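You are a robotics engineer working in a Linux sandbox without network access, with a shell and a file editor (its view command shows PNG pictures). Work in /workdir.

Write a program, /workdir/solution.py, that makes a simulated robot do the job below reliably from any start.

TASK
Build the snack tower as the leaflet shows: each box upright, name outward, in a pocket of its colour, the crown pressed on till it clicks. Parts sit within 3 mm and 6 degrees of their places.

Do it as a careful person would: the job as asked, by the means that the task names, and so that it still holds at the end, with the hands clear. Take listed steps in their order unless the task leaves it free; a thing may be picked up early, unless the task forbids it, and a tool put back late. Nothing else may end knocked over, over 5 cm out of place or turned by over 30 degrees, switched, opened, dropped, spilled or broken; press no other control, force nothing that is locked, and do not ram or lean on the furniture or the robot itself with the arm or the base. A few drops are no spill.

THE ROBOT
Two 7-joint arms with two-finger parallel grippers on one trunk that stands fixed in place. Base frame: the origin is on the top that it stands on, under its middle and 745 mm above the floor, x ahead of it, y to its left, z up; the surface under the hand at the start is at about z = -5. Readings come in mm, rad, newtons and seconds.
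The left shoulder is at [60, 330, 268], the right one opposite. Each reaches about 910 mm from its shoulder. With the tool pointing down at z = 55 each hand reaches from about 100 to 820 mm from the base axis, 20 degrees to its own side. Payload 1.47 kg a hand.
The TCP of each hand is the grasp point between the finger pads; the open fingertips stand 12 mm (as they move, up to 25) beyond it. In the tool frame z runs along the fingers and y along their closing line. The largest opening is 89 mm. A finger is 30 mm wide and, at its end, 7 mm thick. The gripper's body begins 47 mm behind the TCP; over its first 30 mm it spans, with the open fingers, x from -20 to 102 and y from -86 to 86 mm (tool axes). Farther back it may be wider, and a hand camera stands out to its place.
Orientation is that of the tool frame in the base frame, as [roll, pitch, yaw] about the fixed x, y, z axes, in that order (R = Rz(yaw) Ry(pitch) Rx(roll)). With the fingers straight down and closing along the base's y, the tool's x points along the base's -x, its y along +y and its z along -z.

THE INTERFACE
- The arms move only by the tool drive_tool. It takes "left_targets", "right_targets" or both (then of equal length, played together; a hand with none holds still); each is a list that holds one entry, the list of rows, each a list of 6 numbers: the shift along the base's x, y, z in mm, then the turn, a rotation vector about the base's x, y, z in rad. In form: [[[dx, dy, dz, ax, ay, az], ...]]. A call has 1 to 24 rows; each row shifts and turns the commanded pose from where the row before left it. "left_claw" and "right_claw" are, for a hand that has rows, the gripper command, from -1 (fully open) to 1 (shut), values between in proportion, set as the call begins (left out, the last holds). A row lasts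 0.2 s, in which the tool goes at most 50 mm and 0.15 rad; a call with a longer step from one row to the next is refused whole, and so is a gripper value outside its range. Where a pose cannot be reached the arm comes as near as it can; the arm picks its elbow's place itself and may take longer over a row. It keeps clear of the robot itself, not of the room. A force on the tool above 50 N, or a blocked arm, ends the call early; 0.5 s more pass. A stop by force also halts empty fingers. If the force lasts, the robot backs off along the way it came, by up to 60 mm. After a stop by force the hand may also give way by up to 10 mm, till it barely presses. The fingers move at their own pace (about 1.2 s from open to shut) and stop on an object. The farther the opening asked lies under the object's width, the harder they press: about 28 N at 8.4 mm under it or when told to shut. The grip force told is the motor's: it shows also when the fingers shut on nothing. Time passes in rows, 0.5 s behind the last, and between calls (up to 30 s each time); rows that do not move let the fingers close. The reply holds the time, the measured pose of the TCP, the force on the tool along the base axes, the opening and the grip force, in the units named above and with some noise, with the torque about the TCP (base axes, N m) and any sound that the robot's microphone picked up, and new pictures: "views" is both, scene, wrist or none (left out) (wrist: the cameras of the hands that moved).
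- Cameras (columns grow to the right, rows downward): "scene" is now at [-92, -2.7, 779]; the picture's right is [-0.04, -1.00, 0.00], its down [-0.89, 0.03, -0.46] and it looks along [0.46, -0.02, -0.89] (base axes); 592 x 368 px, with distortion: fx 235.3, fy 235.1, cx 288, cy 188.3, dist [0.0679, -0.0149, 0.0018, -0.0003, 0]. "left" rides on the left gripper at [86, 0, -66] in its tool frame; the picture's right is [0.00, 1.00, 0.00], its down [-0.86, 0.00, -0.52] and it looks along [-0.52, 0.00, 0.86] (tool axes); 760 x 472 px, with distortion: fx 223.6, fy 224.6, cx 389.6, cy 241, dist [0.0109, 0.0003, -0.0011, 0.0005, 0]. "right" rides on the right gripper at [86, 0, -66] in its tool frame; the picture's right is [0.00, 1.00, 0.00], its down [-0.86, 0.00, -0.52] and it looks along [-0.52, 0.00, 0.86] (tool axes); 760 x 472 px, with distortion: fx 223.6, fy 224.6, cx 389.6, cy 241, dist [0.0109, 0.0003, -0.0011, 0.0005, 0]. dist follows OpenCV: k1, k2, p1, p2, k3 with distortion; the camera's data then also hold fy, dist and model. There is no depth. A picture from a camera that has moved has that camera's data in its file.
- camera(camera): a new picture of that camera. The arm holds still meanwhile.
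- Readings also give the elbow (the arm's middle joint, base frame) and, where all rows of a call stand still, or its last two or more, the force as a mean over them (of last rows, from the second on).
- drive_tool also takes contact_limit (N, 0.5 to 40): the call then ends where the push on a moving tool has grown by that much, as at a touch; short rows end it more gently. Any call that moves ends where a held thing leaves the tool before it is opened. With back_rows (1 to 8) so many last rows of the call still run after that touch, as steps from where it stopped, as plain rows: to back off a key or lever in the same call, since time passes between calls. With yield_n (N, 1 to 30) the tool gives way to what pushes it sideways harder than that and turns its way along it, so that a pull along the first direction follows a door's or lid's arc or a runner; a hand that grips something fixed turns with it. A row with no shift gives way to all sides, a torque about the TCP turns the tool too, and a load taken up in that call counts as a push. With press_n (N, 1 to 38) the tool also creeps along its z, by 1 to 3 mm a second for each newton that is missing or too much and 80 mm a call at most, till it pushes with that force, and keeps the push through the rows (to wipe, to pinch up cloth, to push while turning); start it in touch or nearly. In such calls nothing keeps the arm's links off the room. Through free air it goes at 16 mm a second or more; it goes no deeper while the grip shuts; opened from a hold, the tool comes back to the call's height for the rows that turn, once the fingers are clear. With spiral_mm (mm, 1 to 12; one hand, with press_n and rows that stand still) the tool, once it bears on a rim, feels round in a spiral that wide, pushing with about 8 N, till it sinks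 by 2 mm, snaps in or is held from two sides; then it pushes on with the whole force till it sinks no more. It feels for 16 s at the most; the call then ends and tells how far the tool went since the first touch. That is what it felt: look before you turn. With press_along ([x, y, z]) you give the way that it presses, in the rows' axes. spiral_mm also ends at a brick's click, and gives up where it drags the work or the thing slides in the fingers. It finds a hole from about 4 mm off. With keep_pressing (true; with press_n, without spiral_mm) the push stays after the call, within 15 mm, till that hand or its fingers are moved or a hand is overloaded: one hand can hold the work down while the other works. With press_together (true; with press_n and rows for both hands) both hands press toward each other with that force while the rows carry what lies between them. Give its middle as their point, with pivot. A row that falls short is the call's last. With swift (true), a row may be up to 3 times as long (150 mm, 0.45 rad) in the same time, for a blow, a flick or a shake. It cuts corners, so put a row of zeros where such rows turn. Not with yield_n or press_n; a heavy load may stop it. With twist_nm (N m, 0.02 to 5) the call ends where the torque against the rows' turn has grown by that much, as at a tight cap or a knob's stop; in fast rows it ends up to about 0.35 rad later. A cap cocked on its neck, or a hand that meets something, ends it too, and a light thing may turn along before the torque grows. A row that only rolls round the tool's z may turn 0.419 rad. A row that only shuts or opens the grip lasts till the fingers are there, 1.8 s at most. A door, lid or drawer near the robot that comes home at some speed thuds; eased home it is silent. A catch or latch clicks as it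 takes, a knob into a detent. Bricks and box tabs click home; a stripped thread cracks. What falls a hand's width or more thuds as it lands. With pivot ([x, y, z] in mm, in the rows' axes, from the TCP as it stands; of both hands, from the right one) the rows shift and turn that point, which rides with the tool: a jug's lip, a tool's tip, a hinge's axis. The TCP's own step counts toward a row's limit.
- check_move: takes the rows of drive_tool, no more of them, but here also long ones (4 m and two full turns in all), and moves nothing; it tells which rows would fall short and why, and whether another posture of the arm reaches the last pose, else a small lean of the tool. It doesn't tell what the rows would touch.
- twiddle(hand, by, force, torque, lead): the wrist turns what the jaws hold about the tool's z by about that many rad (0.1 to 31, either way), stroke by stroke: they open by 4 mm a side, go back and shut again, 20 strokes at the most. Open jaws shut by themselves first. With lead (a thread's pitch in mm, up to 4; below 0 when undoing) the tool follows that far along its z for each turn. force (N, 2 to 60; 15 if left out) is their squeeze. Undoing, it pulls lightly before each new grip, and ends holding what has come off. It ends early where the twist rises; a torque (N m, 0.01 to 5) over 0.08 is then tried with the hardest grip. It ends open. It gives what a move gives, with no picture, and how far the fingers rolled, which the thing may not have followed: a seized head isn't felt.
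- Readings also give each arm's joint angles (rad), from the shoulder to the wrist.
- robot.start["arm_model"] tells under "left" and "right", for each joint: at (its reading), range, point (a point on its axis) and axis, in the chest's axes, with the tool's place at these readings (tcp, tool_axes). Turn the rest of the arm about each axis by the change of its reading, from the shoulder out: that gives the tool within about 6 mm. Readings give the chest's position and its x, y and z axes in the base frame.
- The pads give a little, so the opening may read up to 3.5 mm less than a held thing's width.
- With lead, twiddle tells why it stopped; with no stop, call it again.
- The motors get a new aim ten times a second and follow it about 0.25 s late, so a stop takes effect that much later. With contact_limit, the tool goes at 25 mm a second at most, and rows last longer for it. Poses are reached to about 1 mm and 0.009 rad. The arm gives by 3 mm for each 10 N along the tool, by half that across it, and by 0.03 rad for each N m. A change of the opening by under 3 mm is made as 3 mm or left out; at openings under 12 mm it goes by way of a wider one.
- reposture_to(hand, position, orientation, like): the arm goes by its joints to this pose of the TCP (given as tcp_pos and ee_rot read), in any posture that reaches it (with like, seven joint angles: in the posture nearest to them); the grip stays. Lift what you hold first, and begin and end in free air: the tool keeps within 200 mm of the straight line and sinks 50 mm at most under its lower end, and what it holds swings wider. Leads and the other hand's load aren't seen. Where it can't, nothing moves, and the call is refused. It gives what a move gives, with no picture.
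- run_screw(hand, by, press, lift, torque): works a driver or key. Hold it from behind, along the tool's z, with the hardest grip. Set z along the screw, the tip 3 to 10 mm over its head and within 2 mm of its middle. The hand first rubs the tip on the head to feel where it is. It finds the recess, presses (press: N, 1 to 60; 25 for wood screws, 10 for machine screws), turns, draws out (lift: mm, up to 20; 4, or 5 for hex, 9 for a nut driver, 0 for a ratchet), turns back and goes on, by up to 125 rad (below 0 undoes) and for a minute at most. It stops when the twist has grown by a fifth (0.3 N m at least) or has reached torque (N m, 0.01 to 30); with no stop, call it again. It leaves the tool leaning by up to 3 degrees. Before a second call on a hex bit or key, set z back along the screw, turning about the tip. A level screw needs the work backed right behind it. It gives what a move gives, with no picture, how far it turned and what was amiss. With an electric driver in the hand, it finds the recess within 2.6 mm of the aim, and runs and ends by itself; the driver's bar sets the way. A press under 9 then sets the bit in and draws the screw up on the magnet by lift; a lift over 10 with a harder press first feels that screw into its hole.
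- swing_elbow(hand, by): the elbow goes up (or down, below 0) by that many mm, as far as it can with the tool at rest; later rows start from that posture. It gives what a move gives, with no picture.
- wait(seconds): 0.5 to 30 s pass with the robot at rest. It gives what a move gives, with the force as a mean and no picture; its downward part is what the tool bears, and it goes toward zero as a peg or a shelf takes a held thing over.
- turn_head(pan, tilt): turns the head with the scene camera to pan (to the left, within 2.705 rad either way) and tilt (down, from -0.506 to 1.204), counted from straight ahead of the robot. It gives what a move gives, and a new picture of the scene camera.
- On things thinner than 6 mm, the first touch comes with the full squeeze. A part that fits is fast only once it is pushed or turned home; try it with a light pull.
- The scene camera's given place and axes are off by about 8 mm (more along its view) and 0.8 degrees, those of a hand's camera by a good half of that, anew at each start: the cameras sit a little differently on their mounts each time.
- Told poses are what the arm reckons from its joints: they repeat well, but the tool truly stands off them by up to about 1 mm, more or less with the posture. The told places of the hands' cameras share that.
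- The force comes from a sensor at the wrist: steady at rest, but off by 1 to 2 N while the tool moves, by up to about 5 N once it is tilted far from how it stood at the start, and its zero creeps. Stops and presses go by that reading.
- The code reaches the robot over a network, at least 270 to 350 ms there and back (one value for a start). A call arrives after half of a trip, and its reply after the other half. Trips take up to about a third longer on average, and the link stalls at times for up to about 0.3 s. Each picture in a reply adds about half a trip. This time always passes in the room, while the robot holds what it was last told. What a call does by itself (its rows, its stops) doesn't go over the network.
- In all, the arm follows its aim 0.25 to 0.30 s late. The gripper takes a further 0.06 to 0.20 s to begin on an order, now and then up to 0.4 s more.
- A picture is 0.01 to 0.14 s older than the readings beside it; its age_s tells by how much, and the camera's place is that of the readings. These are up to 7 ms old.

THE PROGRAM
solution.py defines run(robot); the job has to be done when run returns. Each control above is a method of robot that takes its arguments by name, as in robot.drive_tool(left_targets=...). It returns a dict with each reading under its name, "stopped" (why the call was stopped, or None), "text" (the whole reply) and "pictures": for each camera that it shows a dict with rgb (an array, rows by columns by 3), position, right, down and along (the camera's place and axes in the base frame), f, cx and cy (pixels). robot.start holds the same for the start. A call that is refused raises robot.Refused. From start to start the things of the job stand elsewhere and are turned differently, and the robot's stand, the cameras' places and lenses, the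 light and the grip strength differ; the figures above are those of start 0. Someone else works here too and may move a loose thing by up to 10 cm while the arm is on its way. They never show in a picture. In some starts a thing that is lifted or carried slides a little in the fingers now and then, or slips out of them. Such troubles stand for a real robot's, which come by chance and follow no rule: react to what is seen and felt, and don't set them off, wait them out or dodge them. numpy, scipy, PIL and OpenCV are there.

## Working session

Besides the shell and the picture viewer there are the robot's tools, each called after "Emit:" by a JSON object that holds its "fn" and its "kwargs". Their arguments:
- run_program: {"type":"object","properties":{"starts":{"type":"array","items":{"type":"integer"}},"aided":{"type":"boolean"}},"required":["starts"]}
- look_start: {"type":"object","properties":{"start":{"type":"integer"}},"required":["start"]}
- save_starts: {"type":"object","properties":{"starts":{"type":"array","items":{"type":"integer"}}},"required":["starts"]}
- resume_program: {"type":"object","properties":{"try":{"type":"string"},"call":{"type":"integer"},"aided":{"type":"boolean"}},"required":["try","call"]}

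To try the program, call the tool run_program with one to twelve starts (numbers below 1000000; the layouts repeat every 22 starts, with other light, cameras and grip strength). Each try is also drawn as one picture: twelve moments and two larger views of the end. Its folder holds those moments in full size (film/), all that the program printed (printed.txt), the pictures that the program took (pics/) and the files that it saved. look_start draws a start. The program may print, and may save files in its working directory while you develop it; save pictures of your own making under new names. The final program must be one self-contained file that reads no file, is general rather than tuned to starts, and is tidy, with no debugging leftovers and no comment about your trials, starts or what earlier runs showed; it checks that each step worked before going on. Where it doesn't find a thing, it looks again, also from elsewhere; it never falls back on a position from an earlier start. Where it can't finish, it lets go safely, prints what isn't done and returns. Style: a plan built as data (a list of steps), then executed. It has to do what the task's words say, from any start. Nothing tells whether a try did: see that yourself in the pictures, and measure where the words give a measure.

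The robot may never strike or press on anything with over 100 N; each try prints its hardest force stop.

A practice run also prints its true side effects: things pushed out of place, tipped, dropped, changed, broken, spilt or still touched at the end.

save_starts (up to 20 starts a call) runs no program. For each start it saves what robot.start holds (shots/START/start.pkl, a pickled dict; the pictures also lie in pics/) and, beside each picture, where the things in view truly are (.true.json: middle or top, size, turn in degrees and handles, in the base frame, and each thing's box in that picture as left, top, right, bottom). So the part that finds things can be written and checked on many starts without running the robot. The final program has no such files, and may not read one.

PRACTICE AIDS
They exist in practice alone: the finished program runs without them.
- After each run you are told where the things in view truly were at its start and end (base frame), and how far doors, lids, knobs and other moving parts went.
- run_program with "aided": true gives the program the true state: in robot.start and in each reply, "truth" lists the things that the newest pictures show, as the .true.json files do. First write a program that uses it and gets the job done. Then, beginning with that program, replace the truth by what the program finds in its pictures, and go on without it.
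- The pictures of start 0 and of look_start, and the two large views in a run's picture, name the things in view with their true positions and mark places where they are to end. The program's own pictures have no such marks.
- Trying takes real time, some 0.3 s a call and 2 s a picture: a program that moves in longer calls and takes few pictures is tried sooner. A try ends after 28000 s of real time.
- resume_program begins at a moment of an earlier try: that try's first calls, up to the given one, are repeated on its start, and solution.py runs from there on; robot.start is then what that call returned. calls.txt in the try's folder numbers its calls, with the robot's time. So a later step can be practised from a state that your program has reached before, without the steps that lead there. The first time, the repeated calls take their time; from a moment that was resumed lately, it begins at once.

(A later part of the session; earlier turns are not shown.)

```bash
cd /workdir && cat src/80*
```

```text
# ---------------------------------------------------------------- doing the job

SURVEY = [("left", 400, 330, 180), ("left", 330, 130, -140), ("left", 430, 40, -70),
          ("left", 400, 200, 25), ("right", 270, -610, 150), ("right", 450, -330, 180),
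          ("right", 330, -130, 140), ("right", 450, -480, 20)]
ATTEMPTS = 12
NUDGES = [(0, 0), (0, 0), (0, 1.3), (0, -1.3), (1.3, 0), (-1.3, 0), (1.5, 1.5), (-1.5, -1.5),
          (1.5, -1.5), (-1.5, 1.5), (0, 2.7), (0, -2.7), (2.7, 0), (-2.7, 0)]


class Builder:
    """Carries out the steps of the plan."""

    def __init__(self, robot):
        self.rig, self.scene = Rig(robot), Scene()
        self.planner = Planner(self.scene)
        self.done, self.surveys, self.origin = [], 0, None

    # Moving about and looking

    def travel(self, arm, joints):
        """Takes an arm to a posture through free air, with the other arm out of the way."""
        if joints is not PARKED:
            self.park(arm.other)
        arm.withdraw()
        hand = hand_balls(round(arm.gap))
        if arm.load:
            hand = np.r_[hand, carried_balls(arm.held, arm.load.shape.beads)]
        route = find_route(Space(self.scene, [arm.load]), arm.side, arm.joints, joints, hand,
                           robot_balls(arm.other.side, arm.other.joints))
        if route is None:
            raise OutOfReach(f"there is no clear way for the {arm.side} arm")
        try:
            for posture in route:
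                arm.go(posture)
        except Blocked:
            self.scene.fence = self.scene.fence - 60
            for thing in self.scene.known([arm.load]):
                self.scene.fence_in(thing)
            raise

    def park(self, arm):
        if abs(arm.joints - PARKED).max() > 0.2:
            self.travel(arm, PARKED)

    def view_from(self, side, joints):
        arm = self.rig.arms[side]
        self.travel(arm, joints)
        if arm.gap < 88:
            arm.set_gap(89)
        return arm.look()

    def survey_views(self, paired):
        """Views of the whole table, each time from other angles."""
        views, aside = [], (0, 25, -25)[self.surveys % 3]
        self.surveys += 1
        for side, x, y, heading in SURVEY:
            tool = frame((x, y, 320), turn(2, (heading + aside) * DEG) @ DOWN)
            joints = joints_for(side, tool)
            if joints is not None and Space(self.scene).room(robot_balls(side, joints)[3:]) > 10:
                with suppress(OutOfReach):
                    pair = [self.view_from(side, joints)]
                    if paired:
                        self.rig.arms[side].glide(tool @ frame(40 * Y))
                        pair.append(self.rig.arms[side].look())
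                    views += pair
        return views

    def views_around(self, point, sides=SIDES):
        """Near views of a point from up to three sides."""
        views = []
        for heading in CHANCE.uniform(0, 2 * np.pi) + 2 * np.pi * spread(3, 1):
            for side, joints in self.planner.lookouts(point, heading, sides):
                with suppress(OutOfReach):
                    views.append(self.view_from(side, joints))
                    break
        return views

    def view_tower(self, part):
        """Finds the tower anew in views from all sides of one of its parts."""
        views = self.views_around(part.pose[:3, 3] + 30 * Z)
        self.scene.tower_in_doubt = not views or not self.scene.find_tower(views)
        if self.scene.tower_in_doubt:
            raise Setback("the tower is not to be seen")
        return views

    def find(self, thing):
        """Looks for a thing around where it was last seen, then all over the table."""
        scene, thing.pose = self.scene, None
        if thing.last_place is not None:
            point = np.r_[thing.last_place[:2], scene.table]
            scene.search(thing, self.views_around(point), scene.spots(point))
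        if thing.pose is None:
            scene.search(thing, self.survey_views(False), scene.spots())
        if thing.pose is None:
            raise Setback(f"the {thing.name} is nowhere to be seen")

    # Handling the parts

    @contextmanager
    def visit(self, arm, station):
        """Brings the arm over a station; one that proves out of reach is not planned again."""
        try:
            self.travel(arm, station.joints)
            arm.check_reach(station.tool)
            arm.way_out = arm.tool
            yield
        except OutOfReach:
            self.planner.failures.append((arm.side, station.tool))
            raise

    def arm_for(self, move):
        if move is None:
            self.planner.failures.clear()
            raise Setback("no hand can get at the part")
        return self.rig.arms[move.side]

    def approach(self, arm, move):
        """Looks at the thing twice on the way down to it; returns the tool's pose in the grip."""
        scene, thing, station = self.scene, move.source.thing, move.pick
        for distance in (35, 0):
            view = arm.look()
            if thing.seat:
                self.check_site(thing.seat, view)
            found = thing.seat or scene.track(thing, [view], facing=True)
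            if not found:
                scene.forget(thing)
            if scene.review(view, [thing]) or not found:
                raise Setback("a part is no longer where it was")
            tool = thing.pose @ move.grip.tool
            if not is_near(tool, station.tool, 6, 10):
                raise Setback(f"the {thing.name} stands otherwise than it did")
            if distance:
                arm.glide(frame(distance * station.way) @ tool)
        return tool

    def take(self, arm, move):
        """Closes the hand on a thing."""
        thing, grip, station = move.source.thing, move.grip, move.pick
        arm.set_gap(station.opening)
        with self.visit(arm, station):
            tool = self.approach(arm, move)
            if arm.feel(tool, 5) and not is_near(arm.tool, tool, 3, 3):
                raise OutOfReach(f"the hand met something beside the {thing.name}")
            arm.way_out = frame(HOVER * station.way) @ tool
            arm.set_gap(grip.width - thing.kind.squeeze)
            if not arm.is_gripping() or not -5 < arm.gap - grip.width < 5 + grip.slack:
                arm.set_gap(station.opening)
                self.scene.forget(thing)
                raise OutOfReach(f"the hand missed the {thing.name}")
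        offset = (inverse(arm.tool) @ tool)[:3, 3] * (1, 0, 1)
        arm.load, arm.held, self.origin = thing, frame(offset) @ inverse(grip.tool), thing.pose
        thing.parent, thing.seat, self.rig.clicked = None, None, False

    def sight(self, arm, site):
        """Sees how the load sits in the hand; returns the tool's pose that puts it at the site."""
        scene, thing, view = self.scene, arm.load, arm.look()
        held = scene.track_in_hand(thing, view, arm.held)
        arm.held = arm.held if held is None else held
        if site.seat is None:
            return site.pose @ inverse(arm.held)
        if held is None:
            raise OutOfReach(f"the {thing.name} has shifted in the hand")
        self.check_site(site.seat, view)
        return frame(thing.kind.slides * Z) @ scene.seat_pose(site.seat) @ inverse(arm.held)

    def check_site(self, seat, view):
        under = self.scene.the(seat.step.sighted_by)
        if not self.scene.track(under, [view], loose(1, 1, 1)):
            self.scene.tower_in_doubt = True
            raise OutOfReach(f"the {under.name} is no longer where it was")

    def sink(self, arm, tool):
        """Lowers the load from just above its seat; tells whether it went all the way in.

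        A hoop that catches is not felt, but it is seen to swivel in the fingers.
        """
        thing, home = arm.load, tool[2, 3] + 5.5
        caught = arm.feel(frame((thing.kind.sinks - 5) * Z) @ tool, 1.2, 3)
        if "hoop" in thing.name and not caught:
            arm.feel(frame(max(thing.kind.sinks - 14, 0) * Z) @ tool, 2, 3)
            held = self.scene.track_in_hand(thing, arm.look(), arm.held)
            caught = held is None or apart(held, arm.held)[1] > 3 * DEG
        if thing.kind.slides:
            return not caught and is_near(arm.tool, tool, 1.5, 2)
        if not caught:
            arm.feel(frame(-4 * Z) @ tool, 2, 4)
        if thing.name in ("drum", "tier") and arm.tool[2, 3] > home:
            arm.drive([np.zeros(6)] * 3, press_n=8, spiral_mm=4, press_along=[0, 0, -1])
            arm.aim = arm.tool[:3, 3]
        return arm.tool[2, 3] < home

    def lower(self, arm, site, station):
        """Lowers the load until it rests; if it misses its seat, tries again a little to each side."""
        thing = arm.load
        above = frame(((thing.kind.sinks if site.seat or thing.name == "topper" else 2) + 6) * Z)
        tool = self.sight(arm, site)
        if not is_near(tool, station.tool, 15, 20):
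            raise Setback(f"the {thing.name} has shifted in the hand")
        arm.feel(above @ tool, 5)
        for nudge in NUDGES:
            tool = frame(site.pose[:3, :2] @ nudge) @ self.sight(arm, site)
            if not is_near(frame(arm.aim, arm.tool[:3, :3]), above @ tool, 0.3, 0.5):
                arm.glide(frame(np.r_[tool[:2, 3], arm.aim[2]], tool[:3, :3]))
            if site.seat is None:
                arm.feel(frame(-4 * Z) @ tool, 2, 4)
            if site.seat is None or self.sink(arm, tool):
                return
            arm.glide(above @ tool)
        raise OutOfReach(f"the {thing.name} does not go down")

    def let_go(self, arm, site, station):
        """Opens the hand, draws it back and checks that the thing stands at the site."""
        scene, thing, arm.load = self.scene, arm.load, None
        scene.move(thing, arm.tool @ arm.held)
        arm.way_out = frame(arm.aim + HOVER * station.way, arm.tool[:3, :3])
        arm.set_gap(station.opening)
        arm.withdraw()
        view = arm.look()
        if site.seat:
            self.check_site(site.seat, view)
        scene.move(thing, scene.seat_pose(site.seat) if site.seat else site.pose)
        is_hidden = site.seat and "hoop" in thing.name
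        if not (is_hidden or self.rig.clicked or scene.track(thing, [view])):
            scene.forget(thing)
            raise Setback(f"the {thing.name} did not stay where it was put")
        if site.seat:
            scene.settle(thing, site.seat)

    def put(self, arm, site, station):
        with self.visit(arm, station):
            self.lower(arm, site, station)
        self.let_go(arm, site, station)

    def carry(self, move):
        arm = self.arm_for(move)
        self.take(arm, move)
        self.put(arm, move.goal, move.place)

    def slide(self, move, lift):
        """Moves a thing a short way, lifting it by so many mm only."""
        arm = self.arm_for(move)
        self.take(arm, move)
        tool = frame(arm.aim + lift * Z, arm.tool[:3, :3])
        arm.glide(tool)
        twist = twist_between(move.source.pose, move.goal.pose)
        for share in np.linspace(0, 1, int(length(twist[3:]) / 0.25) + 2)[1:]:
            arm.feel(nudged(move.source.pose, share * twist) @ inverse(move.source.pose) @ tool, 5)
        arm.feel(frame(-(lift + 3) * Z) @ arm.tool, 2, 8)
        self.let_go(arm, move.goal, move.place)

    def set_aside(self, arm):
        """Puts the load back where it came from, or else on a free spot."""
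        thing, grips = arm.load, [Grip(inverse(arm.held), arm.gap + 2, 0)]
        self.scene.move(thing, self.origin)
        origin, _ = self.planner.sites(thing, grips=grips)
        others = self.planner.free_sites(origin, [arm.side], self.origin[:3, 3], thing.kind.rests)
        for site in chain([origin], *others):
            if np.isfinite(site.least_costs[0]) and site.station(arm.side, 0):
                return self.put(arm, site, site.station(arm.side, 0))
        raise Setback(f"there is no place to put the {thing.name} down")

    def empty_hands(self):
        for arm in self.rig.arms.values():
            arm.withdraw()
            if arm.load:
                self.set_aside(arm)

    def recover(self):
        """Empties the hands, finds what is missing and puts back what has left its seat."""
        self.empty_hands()
        if self.scene.tower_in_doubt:
            self.view_tower(self.scene.the("base"))
        for thing in self.scene.things:
            if thing.pose is None or not (thing.faced or thing.seat or thing.name == "base"):
                self.find(thing)
        for step in self.done:
            if step.action == "fit":
                self.fit(step)

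    # The actions of the plan

    def survey(self, step):
        """Finds the parts and the clutter, and calibrates the cameras on the base."""
        scene, views = self.scene, self.survey_views(True)
        if not scene.read_survey(views):
            raise Setback(f"there is no base to be seen on the {step.part}")
        for side in SIDES[::-1]:
            views += self.views_around(scene.the("base").pose[:3, 3], [side])
        scene.refine(views)

    def stand(self, step):
        """Slides the base clear of the robot if need be, and chooses its front."""
        move = self.planner.base_shift()
        if move:
            self.slide(move, 6)
        self.scene.move(self.scene.the(step.part), self.planner.base_front())

    def fit(self, step):
        """Brings all parts of a kind into their seats."""
        for _ in range(ATTEMPTS):
            things = [thing for thing in self.scene.named(step.part) if thing.seat is None]
            if not things:
                return
            move = self.planner.next_move(things, self.scene.free_seats(step))
            if move is None:
                self.scene.forget(things[0])
            self.carry(move)
        raise Setback(f"the {step.part} does not come to sit right")

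    def inspect(self, step):
        """Checks that a part, and those fitted to it, are in their seats."""
        part = self.scene.the(step.part)
        for thing in self.scene.check_seats(part, self.view_tower(part)):
            raise Setback(f"a {thing.name} is out of its seat")

    def centre(self, step):
        """Shifts a part that has play in its seat until it sits in the middle."""
        thing = self.scene.the(step.part)
        for distance, degrees in ((1.8, 3.5), (2, 4), (2.3, 5), (2.7, 5.5)):
            self.inspect(step)
            source, _ = self.planner.sites(thing, grips=thing.kind.handles)
            goal = source.moved(self.scene.seat_pose(thing.seat), thing.seat)
            if is_near(frame(thing.pose[:3, 3] * (1, 1, 0) + goal.pose[2, 3] * Z, thing.pose[:3, :3]),
                       goal.pose, distance, degrees):
                return
            self.slide(self.planner.best_move([(source, goal)]), 2.5)
        raise Setback(f"the {thing.name} does not stay in the middle")

    def press(self, step):
        """Presses on the part with shut fingers until it clicks."""
        thing = self.scene.the(step.part)
        top = thing.shape.points[:, 2].max()
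        site, _ = self.planner.sites(thing, grips=grips_at(top * Z, ALL_ROUND, 0, depth=-4, most=0))
        if not self.rig.clicked:
            move = self.planner.best_move([(site, site)])
            arm = self.arm_for(move)
            arm.set_gap(0)
            with self.visit(arm, move.pick):
                arm.feel(frame(-8 * Z) @ self.approach(arm, move), 5)
                rest = arm.reading("ft_force")[2]
                for _ in range(14):
                    if self.rig.clicked or arm.reading("ft_force")[2] - rest > 38:
                        break
                    arm.drive([np.r_[-1.3 * Z, 0, 0, 0]])
                arm.withdraw()
        if not self.rig.clicked:
            self.scene.tower_in_doubt = True
            raise Setback(f"the {thing.name} did not click")

    def do(self, step):
        """Carries out a step, mending setbacks; tells whether that worked."""
        for _ in range(ATTEMPTS):
            try:
                if self.done:
                    self.recover()
                getattr(self, step.action)(step)
                self.done.append(step)
                return True
            except Setback as setback:
                print(f"{step.action} {step.part}: {setback}")
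        return False

    def retire(self):
        """Sets down whatever is still held and takes the hands away."""
        for _ in range(3):
            with suppress(Setback):
                self.empty_hands()
        for arm in self.rig.arms.values():
            with suppress(Setback):
                if arm.load:
                    arm.load, arm.way_out = None, arm.tool
                    arm.feel(frame((self.scene.table + 30 - arm.aim[2]) * Z) @ arm.tool, 5, 3)
                    arm.set_gap(arm.gap + 14)
                self.park(arm)


def run(robot):
    builder = Builder(robot)
    try:
        for step in PLAN:
            if not builder.do(step):
                break
    finally:
        builder.retire()
    undone = [f"{step.action} {step.part}" for step in PLAN[len(builder.done):]]
    print("Not done: " + ", ".join(undone) if undone else "The tower is built.")
```

```bash
cd /workdir && cat src/60* src/70*
```

```text
# ---------------------------------------------------------------- choosing grips and ways

HOVER = 115
PARKED = np.array([-2.4, 0.3, 1.6, 1.1, 0, 2.1, 0])
IDLE_BALLS = {side: robot_balls(other, PARKED) for side, other in zip(SIDES, SIDES[::-1])}
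Station = namedtuple("Station", "cost tool way opening joints")
Move = namedtuple("Move", "cost side grip source pick goal place")


class Space:
    """What a hand has to keep off: table, parts, clutter, trunk and what lies beyond the fence."""

    def __init__(self, scene, but=()):
        self.table, self.fence = scene.table, scene.fence
        self.trees = [cKDTree(scene.points(but)), TRUNK, scene.clutter]

    @cached_property
    def canopy(self):
        """Points high over the clutter, where thin things may stand unseen."""
        return cKDTree(gridded(self.trees[2].data * (1, 1, 0), 20) + 250 * Z)

    def headroom(self, balls):
        balls = balls.reshape(-1, 4)
        return (self.canopy.query(np.maximum(balls[:, :3], (-np.inf, -np.inf, 250)))[0] - balls[:, 3]).min()

    def rooms(self, balls):
        """The least distance of the balls from each of these; the clutter is known only roughly."""
        centres, radii = balls[..., :3].reshape(-1, 3), balls[..., 3].ravel()
        parts, trunk, clutter = ((tree.query(centres, distance_upper_bound=radii.max() + 40)[0]
                                  - radii).min() for tree in self.trees)
        table = (centres[:, 2] - radii - self.table).min()
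        fence = (np.interp(centres[:, 1], ACROSS, self.fence) - centres[:, 0] - radii).min()
        return parts, trunk, max(clutter - 8, 0.4 * clutter), 3 * table + 3, fence

    def room(self, balls):
        return min(*self.rooms(balls), 30)


def self_room(side, postures, hand, other_arm):
    """How near an arm, with these balls on its tool, comes to its own shoulder or the other arm."""
    tools, arm = arm_at(side, postures)
    hand = carried_balls(tools, hand)
    own = min(gap_between(np.r_[tip, links[-2:]], links[:3]) for tip, links in zip(hand, arm))
    return min(own, gap_between(np.concatenate([hand, arm[:, 2:]], 1), other_arm) - 10)


def column_distance(points):
    return np.min([length((points - shoulder)[..., :2]) for shoulder in SHOULDERS.values()], 0)


def swept(balls, way):
    return balls + np.array([0, 7, 15, 25, 40, 60, 85, HOVER])[:, None, None] * np.r_[way, 0]


class Site:
    """A pose of a thing, and the stations from which a hand can take it or leave it there."""

    def __init__(self, planner, space, thing, pose, seat, grips):
        self.planner, self.space, self.thing, self.pose, self.seat = planner, space, thing, pose, seat
        self.grips, self.is_proven = grips, len(grips) == 1
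        self.tools = pose @ np.array([grip.tool for grip in self.grips])
        leans = np.arccos(-self.tools[:, 2, 2].clip(-1, 1)) / DEG
        free = np.hypot(column_distance(self.tools[:, :3, 3]), self.tools[:, 2, 3] - 78) - 101
        self.least_costs = np.where((leans < 80) & (free > 0),
                                    (leans / 22) ** 2 + (15 - free).clip(0), np.inf)
        self.entry, self.station = lru_cache(None)(self.entry), lru_cache(None)(self.station)

    def moved(self, pose, seat=None):
        return Site(self.planner, self.space, self.thing, pose, seat, self.grips)

    def least_opening(self, index):
        return self.grips[index].width + self.grips[index].slack + 6

    def entry(self, index):
        """The room that the hand has in a grip, and the best way out for it."""
        tool, shape = self.tools[index], self.thing.shape
        hand = carried_balls(tool, hand_balls(round(self.least_opening(index))))
        load = carried_balls(self.pose, shape.beads)
        best, most = (0, Z), self.space.room(hand)
        upward_only = self.seat is not None or self.thing.name == "topper" or tool[2, 2] < -0.99
        for way in [Z] if upward_only else [Z, -tool[:3, 2]]:
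            if most > best[0] + 1.5:
                path = swept(hand, way)
                room = self.space.room(path)
                if (room > best[0] + 1.5 and (self.is_proven or self.clears_thing(path))
                        and self.space.room(swept(load, way)) > min(self.space.room(load), 4) - 1.5):
                    best = room, way
        return best

    def clears_thing(self, balls):
        own = carried_balls(inverse(self.pose), balls.reshape(-1, 4))
        return (self.thing.shape.tree.query(own[:, :3])[0] - own[:, 3]).min() > 1

    def station(self, side, index):
        """How the arm of one side comes to a grip, or None."""
        tool = self.tools[index]
        low = None if self.planner.has_failed(side, tool) else joints_for(side, tool)
        if low is None or not self.entry(index)[0]:
            return None
        room, way = self.entry(index)
        high = joints_for(side, frame(HOVER * way) @ tool, low)
        if high is None or abs(high - low).max() > 1.2:
            return None
        postures = np.array([low, high])
        arm_room = min(self.space.room(arm_at(side, postures)[1][:, 3:]),
                       self_room(side, postures, hand_balls(60), IDLE_BALLS[side]))
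        if arm_room < 5:
            return None
        cost = (self.least_costs[index] + max(40 / room - 2, 0) + 30 / arm_room - 1
                + 0.7 * strain(postures).max())
        return Station(cost, tool, way, min(self.least_opening(index) + min(room, 16), 88), high)


class Planner:
    """Chooses which arm takes which part in which grip, and where it is set down on the way."""

    def __init__(self, scene):
        self.scene, self.failures = scene, []

    def has_failed(self, side, tool):
        return any(side == failed and is_near(tool, pose, 8, 8) for failed, pose in self.failures)

    def sites(self, thing, seats=(), grips=None):
        """The site where the thing is, and one for each of the seats."""
        source = Site(self, Space(self.scene, [thing]), thing, thing.pose, None, grips or thing.kind.grips)
        raised = frame(thing.kind.slides * Z)
        goals = [source.moved(raised @ self.scene.seat_pose(seat), seat) for seat in seats]
        for goal in goals:
            goal.least_costs[[grip.is_rough for grip in goal.grips]] = np.inf
        return source, goals

    @staticmethod
    def best_move(pairs, limit=np.inf, sides=SIDES):
        """The cheapest move under a limit between any pair of sites, or None."""
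        options = [(bound, n, index) for n, (source, goal) in enumerate(pairs)
                   for index, bound in enumerate(source.least_costs + goal.least_costs
                                                 + [grip.cost for grip in source.grips])]
        best = None
        for bound, n, index in sorted(options):
            if bound >= limit:
                break
            source, goal = pairs[n]
            for side in sides:
                pick = source.station(side, index)
                place = pick and goal.station(side, index)
                cost = pick.cost + place.cost + source.grips[index].cost if place else np.inf
                if cost < limit:
                    best, limit = Move(cost, side, source.grips[index], source, pick, goal, place), cost - 0.5
        return best

    def free_sites(self, source, sides, near, rests=(np.eye(4),), shunned=()):
        """Sites on free parts of the table that the arms of these sides reach, near a point."""
        scene, thing = self.scene, source.thing
        obstacles = np.r_[scene.points([thing]), scene.clutter.data, TRUNK.data]
        spots = scene.table_spots
        for side in sides:
            spots = spots[abs(length((spots - SHOULDERS[side])[:, :2]) - 420) < 220]
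        for point in shunned:
            spots = spots[length(spots - point) > 170]
        size = max(length(carried(rest, thing.shape.points)[:, :2]).max() for rest in rests)
        rooms = cKDTree(obstacles[:, :2]).query(spots[:, :2])[0] - size
        order = np.argsort(0.06 * length(spots - near) - rooms.clip(max=60))
        spots = spots[order[rooms[order] > 8]]
        for _ in range(5):
            if len(spots):
                yield [source.moved(frame(spots[0], turn(2, k * np.pi / 4)) @ rest)
                       for rest in rests for k in range(8)]
                spots = spots[length(spots - spots[0]) > 80]

    def sides_for(self, sites):
        return [side for side in SIDES if self.best_move(list(zip(sites, sites)), sides=[side])]

    def relay(self, source, goals, limit):
        """The first of two moves that bring a thing to one of the goals by way of the table."""
        takers, givers = self.sides_for([source]), self.sides_for(goals)
        if not takers or not givers:
            return None
        needed = {sides[0] for sides in (takers, givers) if len(sides) == 1}
        rests = source.thing.kind.rests[:1 if source.pose[2, 2] > -0.3 else 3]
        best = None
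        for sites in self.free_sites(source, needed, goals[0].pose[:3, 3], rests):
            for site in sites:
                first = self.best_move([(source, site)], limit)
                second = first and self.best_move([(site, goal) for goal in goals], limit - first.cost)
                if second:
                    best, limit = first, first.cost + second.cost - 1
        return best

    def next_move(self, things, seats):
        """A move that brings one of the things to one of the seats, or nearer to that."""
        sites = [self.sites(thing, seats) for thing in things]
        move = self.best_move([(source, goal) for source, goals in sites for goal in goals])
        if move and move.cost < 30:
            return move
        for source, goals in sites:
            relay = self.relay(source, goals, move.cost - 8 if move else np.inf)
            if relay:
                return relay
        for source, goals in sites:
            if not move and self.sides_for(goals):
                move = self.removal(source, source.pose[:3, 3])
        return move or self.clearing(things[0].pose[:3, 3], things)

    def base_shift(self):
        """A short move that takes the base away from the arms' columns, or None."""
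        base = self.scene.the("base")
        spots = base.pose[:3, 3] + lattice(np.arange(-45, 46, 3), np.arange(-45, 46, 3), [0])
        shifts = length(spots - base.pose[:3, 3])
        others = cKDTree(np.r_[self.scene.points([base]), self.scene.clutter.data, TRUNK.data][:, :2])
        gains = column_distance(spots).clip(max=222) - column_distance(base.pose[:3, 3]) - 0.3 * shifts
        gains[(shifts > 45) | (others.query(spots[:, :2])[0] < 103)] = 0
        if gains.max() < 6:
            return None
        source, _ = self.sites(base)
        goal = source.moved(frame(spots[gains.argmax()], base.pose[:3, :3]))
        return self.best_move([(source, goal)])

    def base_front(self):
        """The base's pose with that yellow pocket in front which faces the robot and is free."""
        poses = self.scene.the("base").pose @ spin(np.radians(QUARTERS))
        bows = carried(poses, -96 * Y)[:, 0]
        return poses[np.argmax(poses[:, 0, 1] + 0.1 * column_distance(bows).clip(max=195))]

    def lookouts(self, point, heading, sides):
        """Arms and postures from which a camera looks down on a point, from about a heading."""
        space = Space(self.scene)
        sides = sorted(sides, key=lambda side: length(SHOULDERS[side] - point))
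        for side, distance, aside in product(sides, (250, 320, 400), (0, 50, -50, 95, -95)):
            eye = point + distance * turn(2, heading) @ turn(1, 32 * DEG) @ Z
            tool = frame(eye, turn(2, heading + np.pi + aside * DEG) @ DOWN) @ frame((-86, 0, 66))
            joints = joints_for(side, tool)
            if (joints is not None and space.room(robot_balls(side, joints)[3:]) > 10
                    and self_room(side, joints[None], hand_balls(89), IDLE_BALLS[side]) > 25):
                yield side, joints

    def removal(self, source, point):
        """A move that lays a thing down on a free spot away from a point, or None."""
        for side in self.sides_for([source]):
            for sites in self.free_sites(source, [side], point, source.thing.kind.rests, [point]):
                move = self.best_move([(source, site) for site in sites])
                if move:
                    return move
        return None

    def clearing(self, point, spared):
        """A move that takes the nearest loose part away from a point, or None."""
        distances = {thing: length(carried(thing.pose, thing.shape.points) - point).min()
                     for thing in self.scene.known(spared)
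                     if thing.parent is None and thing.name not in ("base", "holder", "topper")}
        moves = (self.removal(self.sites(thing)[0], point)
                 for thing in sorted(distances, key=distances.get) if distances[thing] < 130)
        return next(filter(None, moves), None)


def find_route(space, side, start, goal, hand, obstacles, margin=20):
    """Postures that lead from start to goal, by straight joint moves, clear of everything.

    hand: the balls that ride on the tool.  obstacles: the balls of the other arm.
    """
    def rooms(postures):
        tools, arm = arm_at(side, postures)
        tips = carried_balls(tools, hand)
        return np.r_[space.rooms(tips), space.headroom(tips[:, ::3]), space.rooms(arm[:, 3:]),
                     self_room(side, postures, hand, obstacles)]

    def shifted(posture, rise, pull):
        tool = arm_at(side, posture)[0]
        inward = unit((SHOULDERS[side] - tool[:3, 3]) * (1, 1, 0))
        return joints_for(side, frame(rise * Z + pull * inward) @ tool, posture)

    @lru_cache(None)
    def is_clear(first, second):
        ends = np.array([stops[first], stops[second]])
        count = int(abs(ends[1] - ends[0]).max() / 0.05) + 2
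        return all(rooms(np.linspace(*ends, count)) >= np.minimum(margin, rooms(ends) - 3))

    stops = [start, goal]
    if is_clear(0, 1):
        return [goal]
    vias = [shifted(*choice) for choice
            in product(np.linspace(start, goal, 5), (50, 120, 210), (-80, 0, 110, 220))]
    vias += list((start + CHANCE.uniform(size=(60, 7)) * (goal - start)
                  + CHANCE.normal(0, 0.3, (60, 7))).clip(*JOINT_RANGE))
    stops += [via for via in vias if via is not None and rooms(via[None]).min() > margin]
    lengths = length(np.array(stops)[:, None] - stops) + 0.4
    for _ in range(500):
        towards_goal, route = dijkstra(lengths, indices=1, return_predecessors=True)[1], [0]
        while towards_goal[route[-1]] >= 0:
            route.append(towards_goal[route[-1]])
        blocked = next((leg for leg in zip(route, route[1:]) if not is_clear(*leg)), None)
        if len(route) == 1:
            break
        if blocked is None:
            return [stops[index] for index in route[1:]]
        lengths[blocked] = lengths[blocked[::-1]] = np.inf
    return find_route(space, side, start, goal, hand, obstacles, margin / 2) if margin > 5 else None


# ---------------------------------------------------------------- driving the robot

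class Setback(Exception):
    """Something went wrong that another attempt may mend."""


class OutOfReach(Setback):
    """The robot cannot make a move that the planner took for possible."""


class Blocked(OutOfReach):
    """An arm has met something that the program did not know of."""


class Rig:
    """The robot with its latest readings."""

    def __init__(self, robot):
        self.robot, self.reply, self.clicked = robot, robot.start, False
        self.arms = {side: Arm(self, side) for side in SIDES}

    def call(self, control, **arguments):
        try:
            reply = getattr(self.robot, control)(**arguments)
        except self.robot.Refused as refusal:
            raise OutOfReach(f"{control} was refused: {refusal}") from None
        if "left_tcp_pos" in reply:
            self.reply = reply
        self.clicked |= any(word in str(reply.get("heard")) for word in ("snap", "click"))
        return reply


class Arm:
    """One arm.  load: the thing in its hand, at the pose held in the tool's frame.
    way_out: the pose in free air from which the hand has come down.
    aim: the place that the TCP was last told to take."""

    def __init__(self, rig, side):
        self.rig, self.side, self.lens = rig, side, Lens()
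        self.load = self.held = self.way_out = None
        self.aim = self.reading("tcp_pos")

    def reading(self, name):
        return np.array(self.rig.reply[f"{self.side}_{name}"], float)

    @property
    def tool(self):
        rotation = Rotation.from_euler("xyz", self.reading("ee_rot"))
        return frame(self.reading("tcp_pos"), rotation.as_matrix())

    @property
    def joints(self):
        return self.reading("joint angles")

    @property
    def gap(self):
        return float(self.reading("finger_gap").clip(0, 89))

    @property
    def other(self):
        return self.rig.arms[SIDES[self.side == SIDES[0]]]

    def is_gripping(self):
        return self.gap > 1.5 and self.reading("grasp_force") > 3

    def act(self, control, aim, **arguments):
        """Makes a call that moves this arm; tells whether it was stopped on the way."""
        stopped = self.rig.call(control, **arguments)["stopped"]
        way, reached = unit(aim - self.aim), self.reading("tcp_pos")
        self.aim = self.aim + way * (way @ (reached - self.aim)) if stopped else aim
        if stopped and ("is now the measured" in stopped or length(self.aim - reached) > 5):
            self.aim = reached
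        if self.load and not self.is_gripping():
            thing, self.load = self.load, None
            thing.pose, thing.last_place = None, (self.tool @ self.held)[:3, 3]
            raise Setback(f"the {thing.name} slipped out of the hand")
        return bool(stopped)

    def drive(self, rows, **options):
        for first in range(0, len(rows), 24):
            part = np.array(rows[first:first + 24], float)
            options[f"{self.side}_targets"] = [part.tolist()]
            if self.act("drive_tool", self.aim + part[:, :3].sum(0), **options):
                return True
        return False

    def rows_to(self, pose, pace):
        twist = twist_between(frame(self.aim, self.tool[:3, :3]), pose)
        count = int(max(length(twist[:3]) / pace, length(twist[3:]) / 0.1)) + 1
        return [twist / count] * count

    def check_reach(self, pose):
        rows = {f"{self.side}_targets": [np.array(self.rows_to(pose, 30)[:24]).tolist()]}
        verdict = self.rig.call("check_move", **rows)["text"]
        if "would fall short" in verdict:
            raise OutOfReach(verdict)

    def glide(self, pose, pace=30):
        """Moves straight to a pose through free air, so many mm in a row."""
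        if self.drive(self.rows_to(pose, pace)) or apart(self.tool, pose)[0] > 6:
            self.aim = self.reading("tcp_pos")
            raise OutOfReach(f"the {self.side} hand did not get where it was sent")

    def feel(self, pose, pace, limit=5):
        """Moves slowly to a pose; tells whether it ended at a touch."""
        return self.drive(self.rows_to(pose, pace), contact_limit=limit)

    def withdraw(self):
        pose, self.way_out = self.way_out, None
        if pose is not None:
            try:
                self.drive(self.rows_to(pose, 20))
            except Setback:
                self.drive(self.rows_to(pose, 20))
                raise

    def swing(self, joints):
        """Moves straight in its joints; tells whether it was stopped."""
        tool = arm_at(self.side, joints)[0]
        angles = Rotation.from_matrix(tool[:3, :3]).as_euler("xyz")
        return self.act("reposture_to", tool[:3, 3], hand=self.side, like=joints.tolist(),
                        position=tool[:3, 3].tolist(), orientation=angles.tolist())

    def go(self, joints):
        """Takes a posture, in stages if the tool would swing wide; turns back if it meets something."""
        start, change = self.joints, abs(joints - self.joints).max()
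        tools = arm_at(self.side, np.linspace(start, joints, 21))[0]
        track = tools[:, :3, 3]
        if change < 0.02:
            return
        if (length(track - np.linspace(track[0], track[-1], 21)).max() < 150
                and track[:, 2].min() > track[[0, -1], 2].min() - 35):
            try:
                stopped = self.swing(joints)
            except OutOfReach:
                if change < 0.5:
                    self.check_reach(tools[-1])
                    return self.glide(tools[-1])
            else:
                if stopped:
                    self.swing(start)
                    raise Blocked(f"the {self.side} arm was stopped on its way")
                return
        self.go((start + joints) / 2)
        if abs(joints - self.joints).max() > 0.8 * change:
            raise OutOfReach(f"the {self.side} arm does not take the posture asked")
        self.go(joints)

    def set_gap(self, gap):
        claw = float(np.clip(1 - gap / 44.5, -1, 1))
        self.drive([np.zeros(6)], **{f"{self.side}_claw": claw})

    def look(self):
        self.drive([np.zeros(6)], views="wrist")
        balls = np.r_[TRUNK_BALLS, arm_at(self.side, self.joints)[1][:8],
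                      robot_balls(self.other.side, self.other.joints)]
        return View(self.rig.reply["pictures"][self.side], self.lens, self.tool, self.gap, balls)
```

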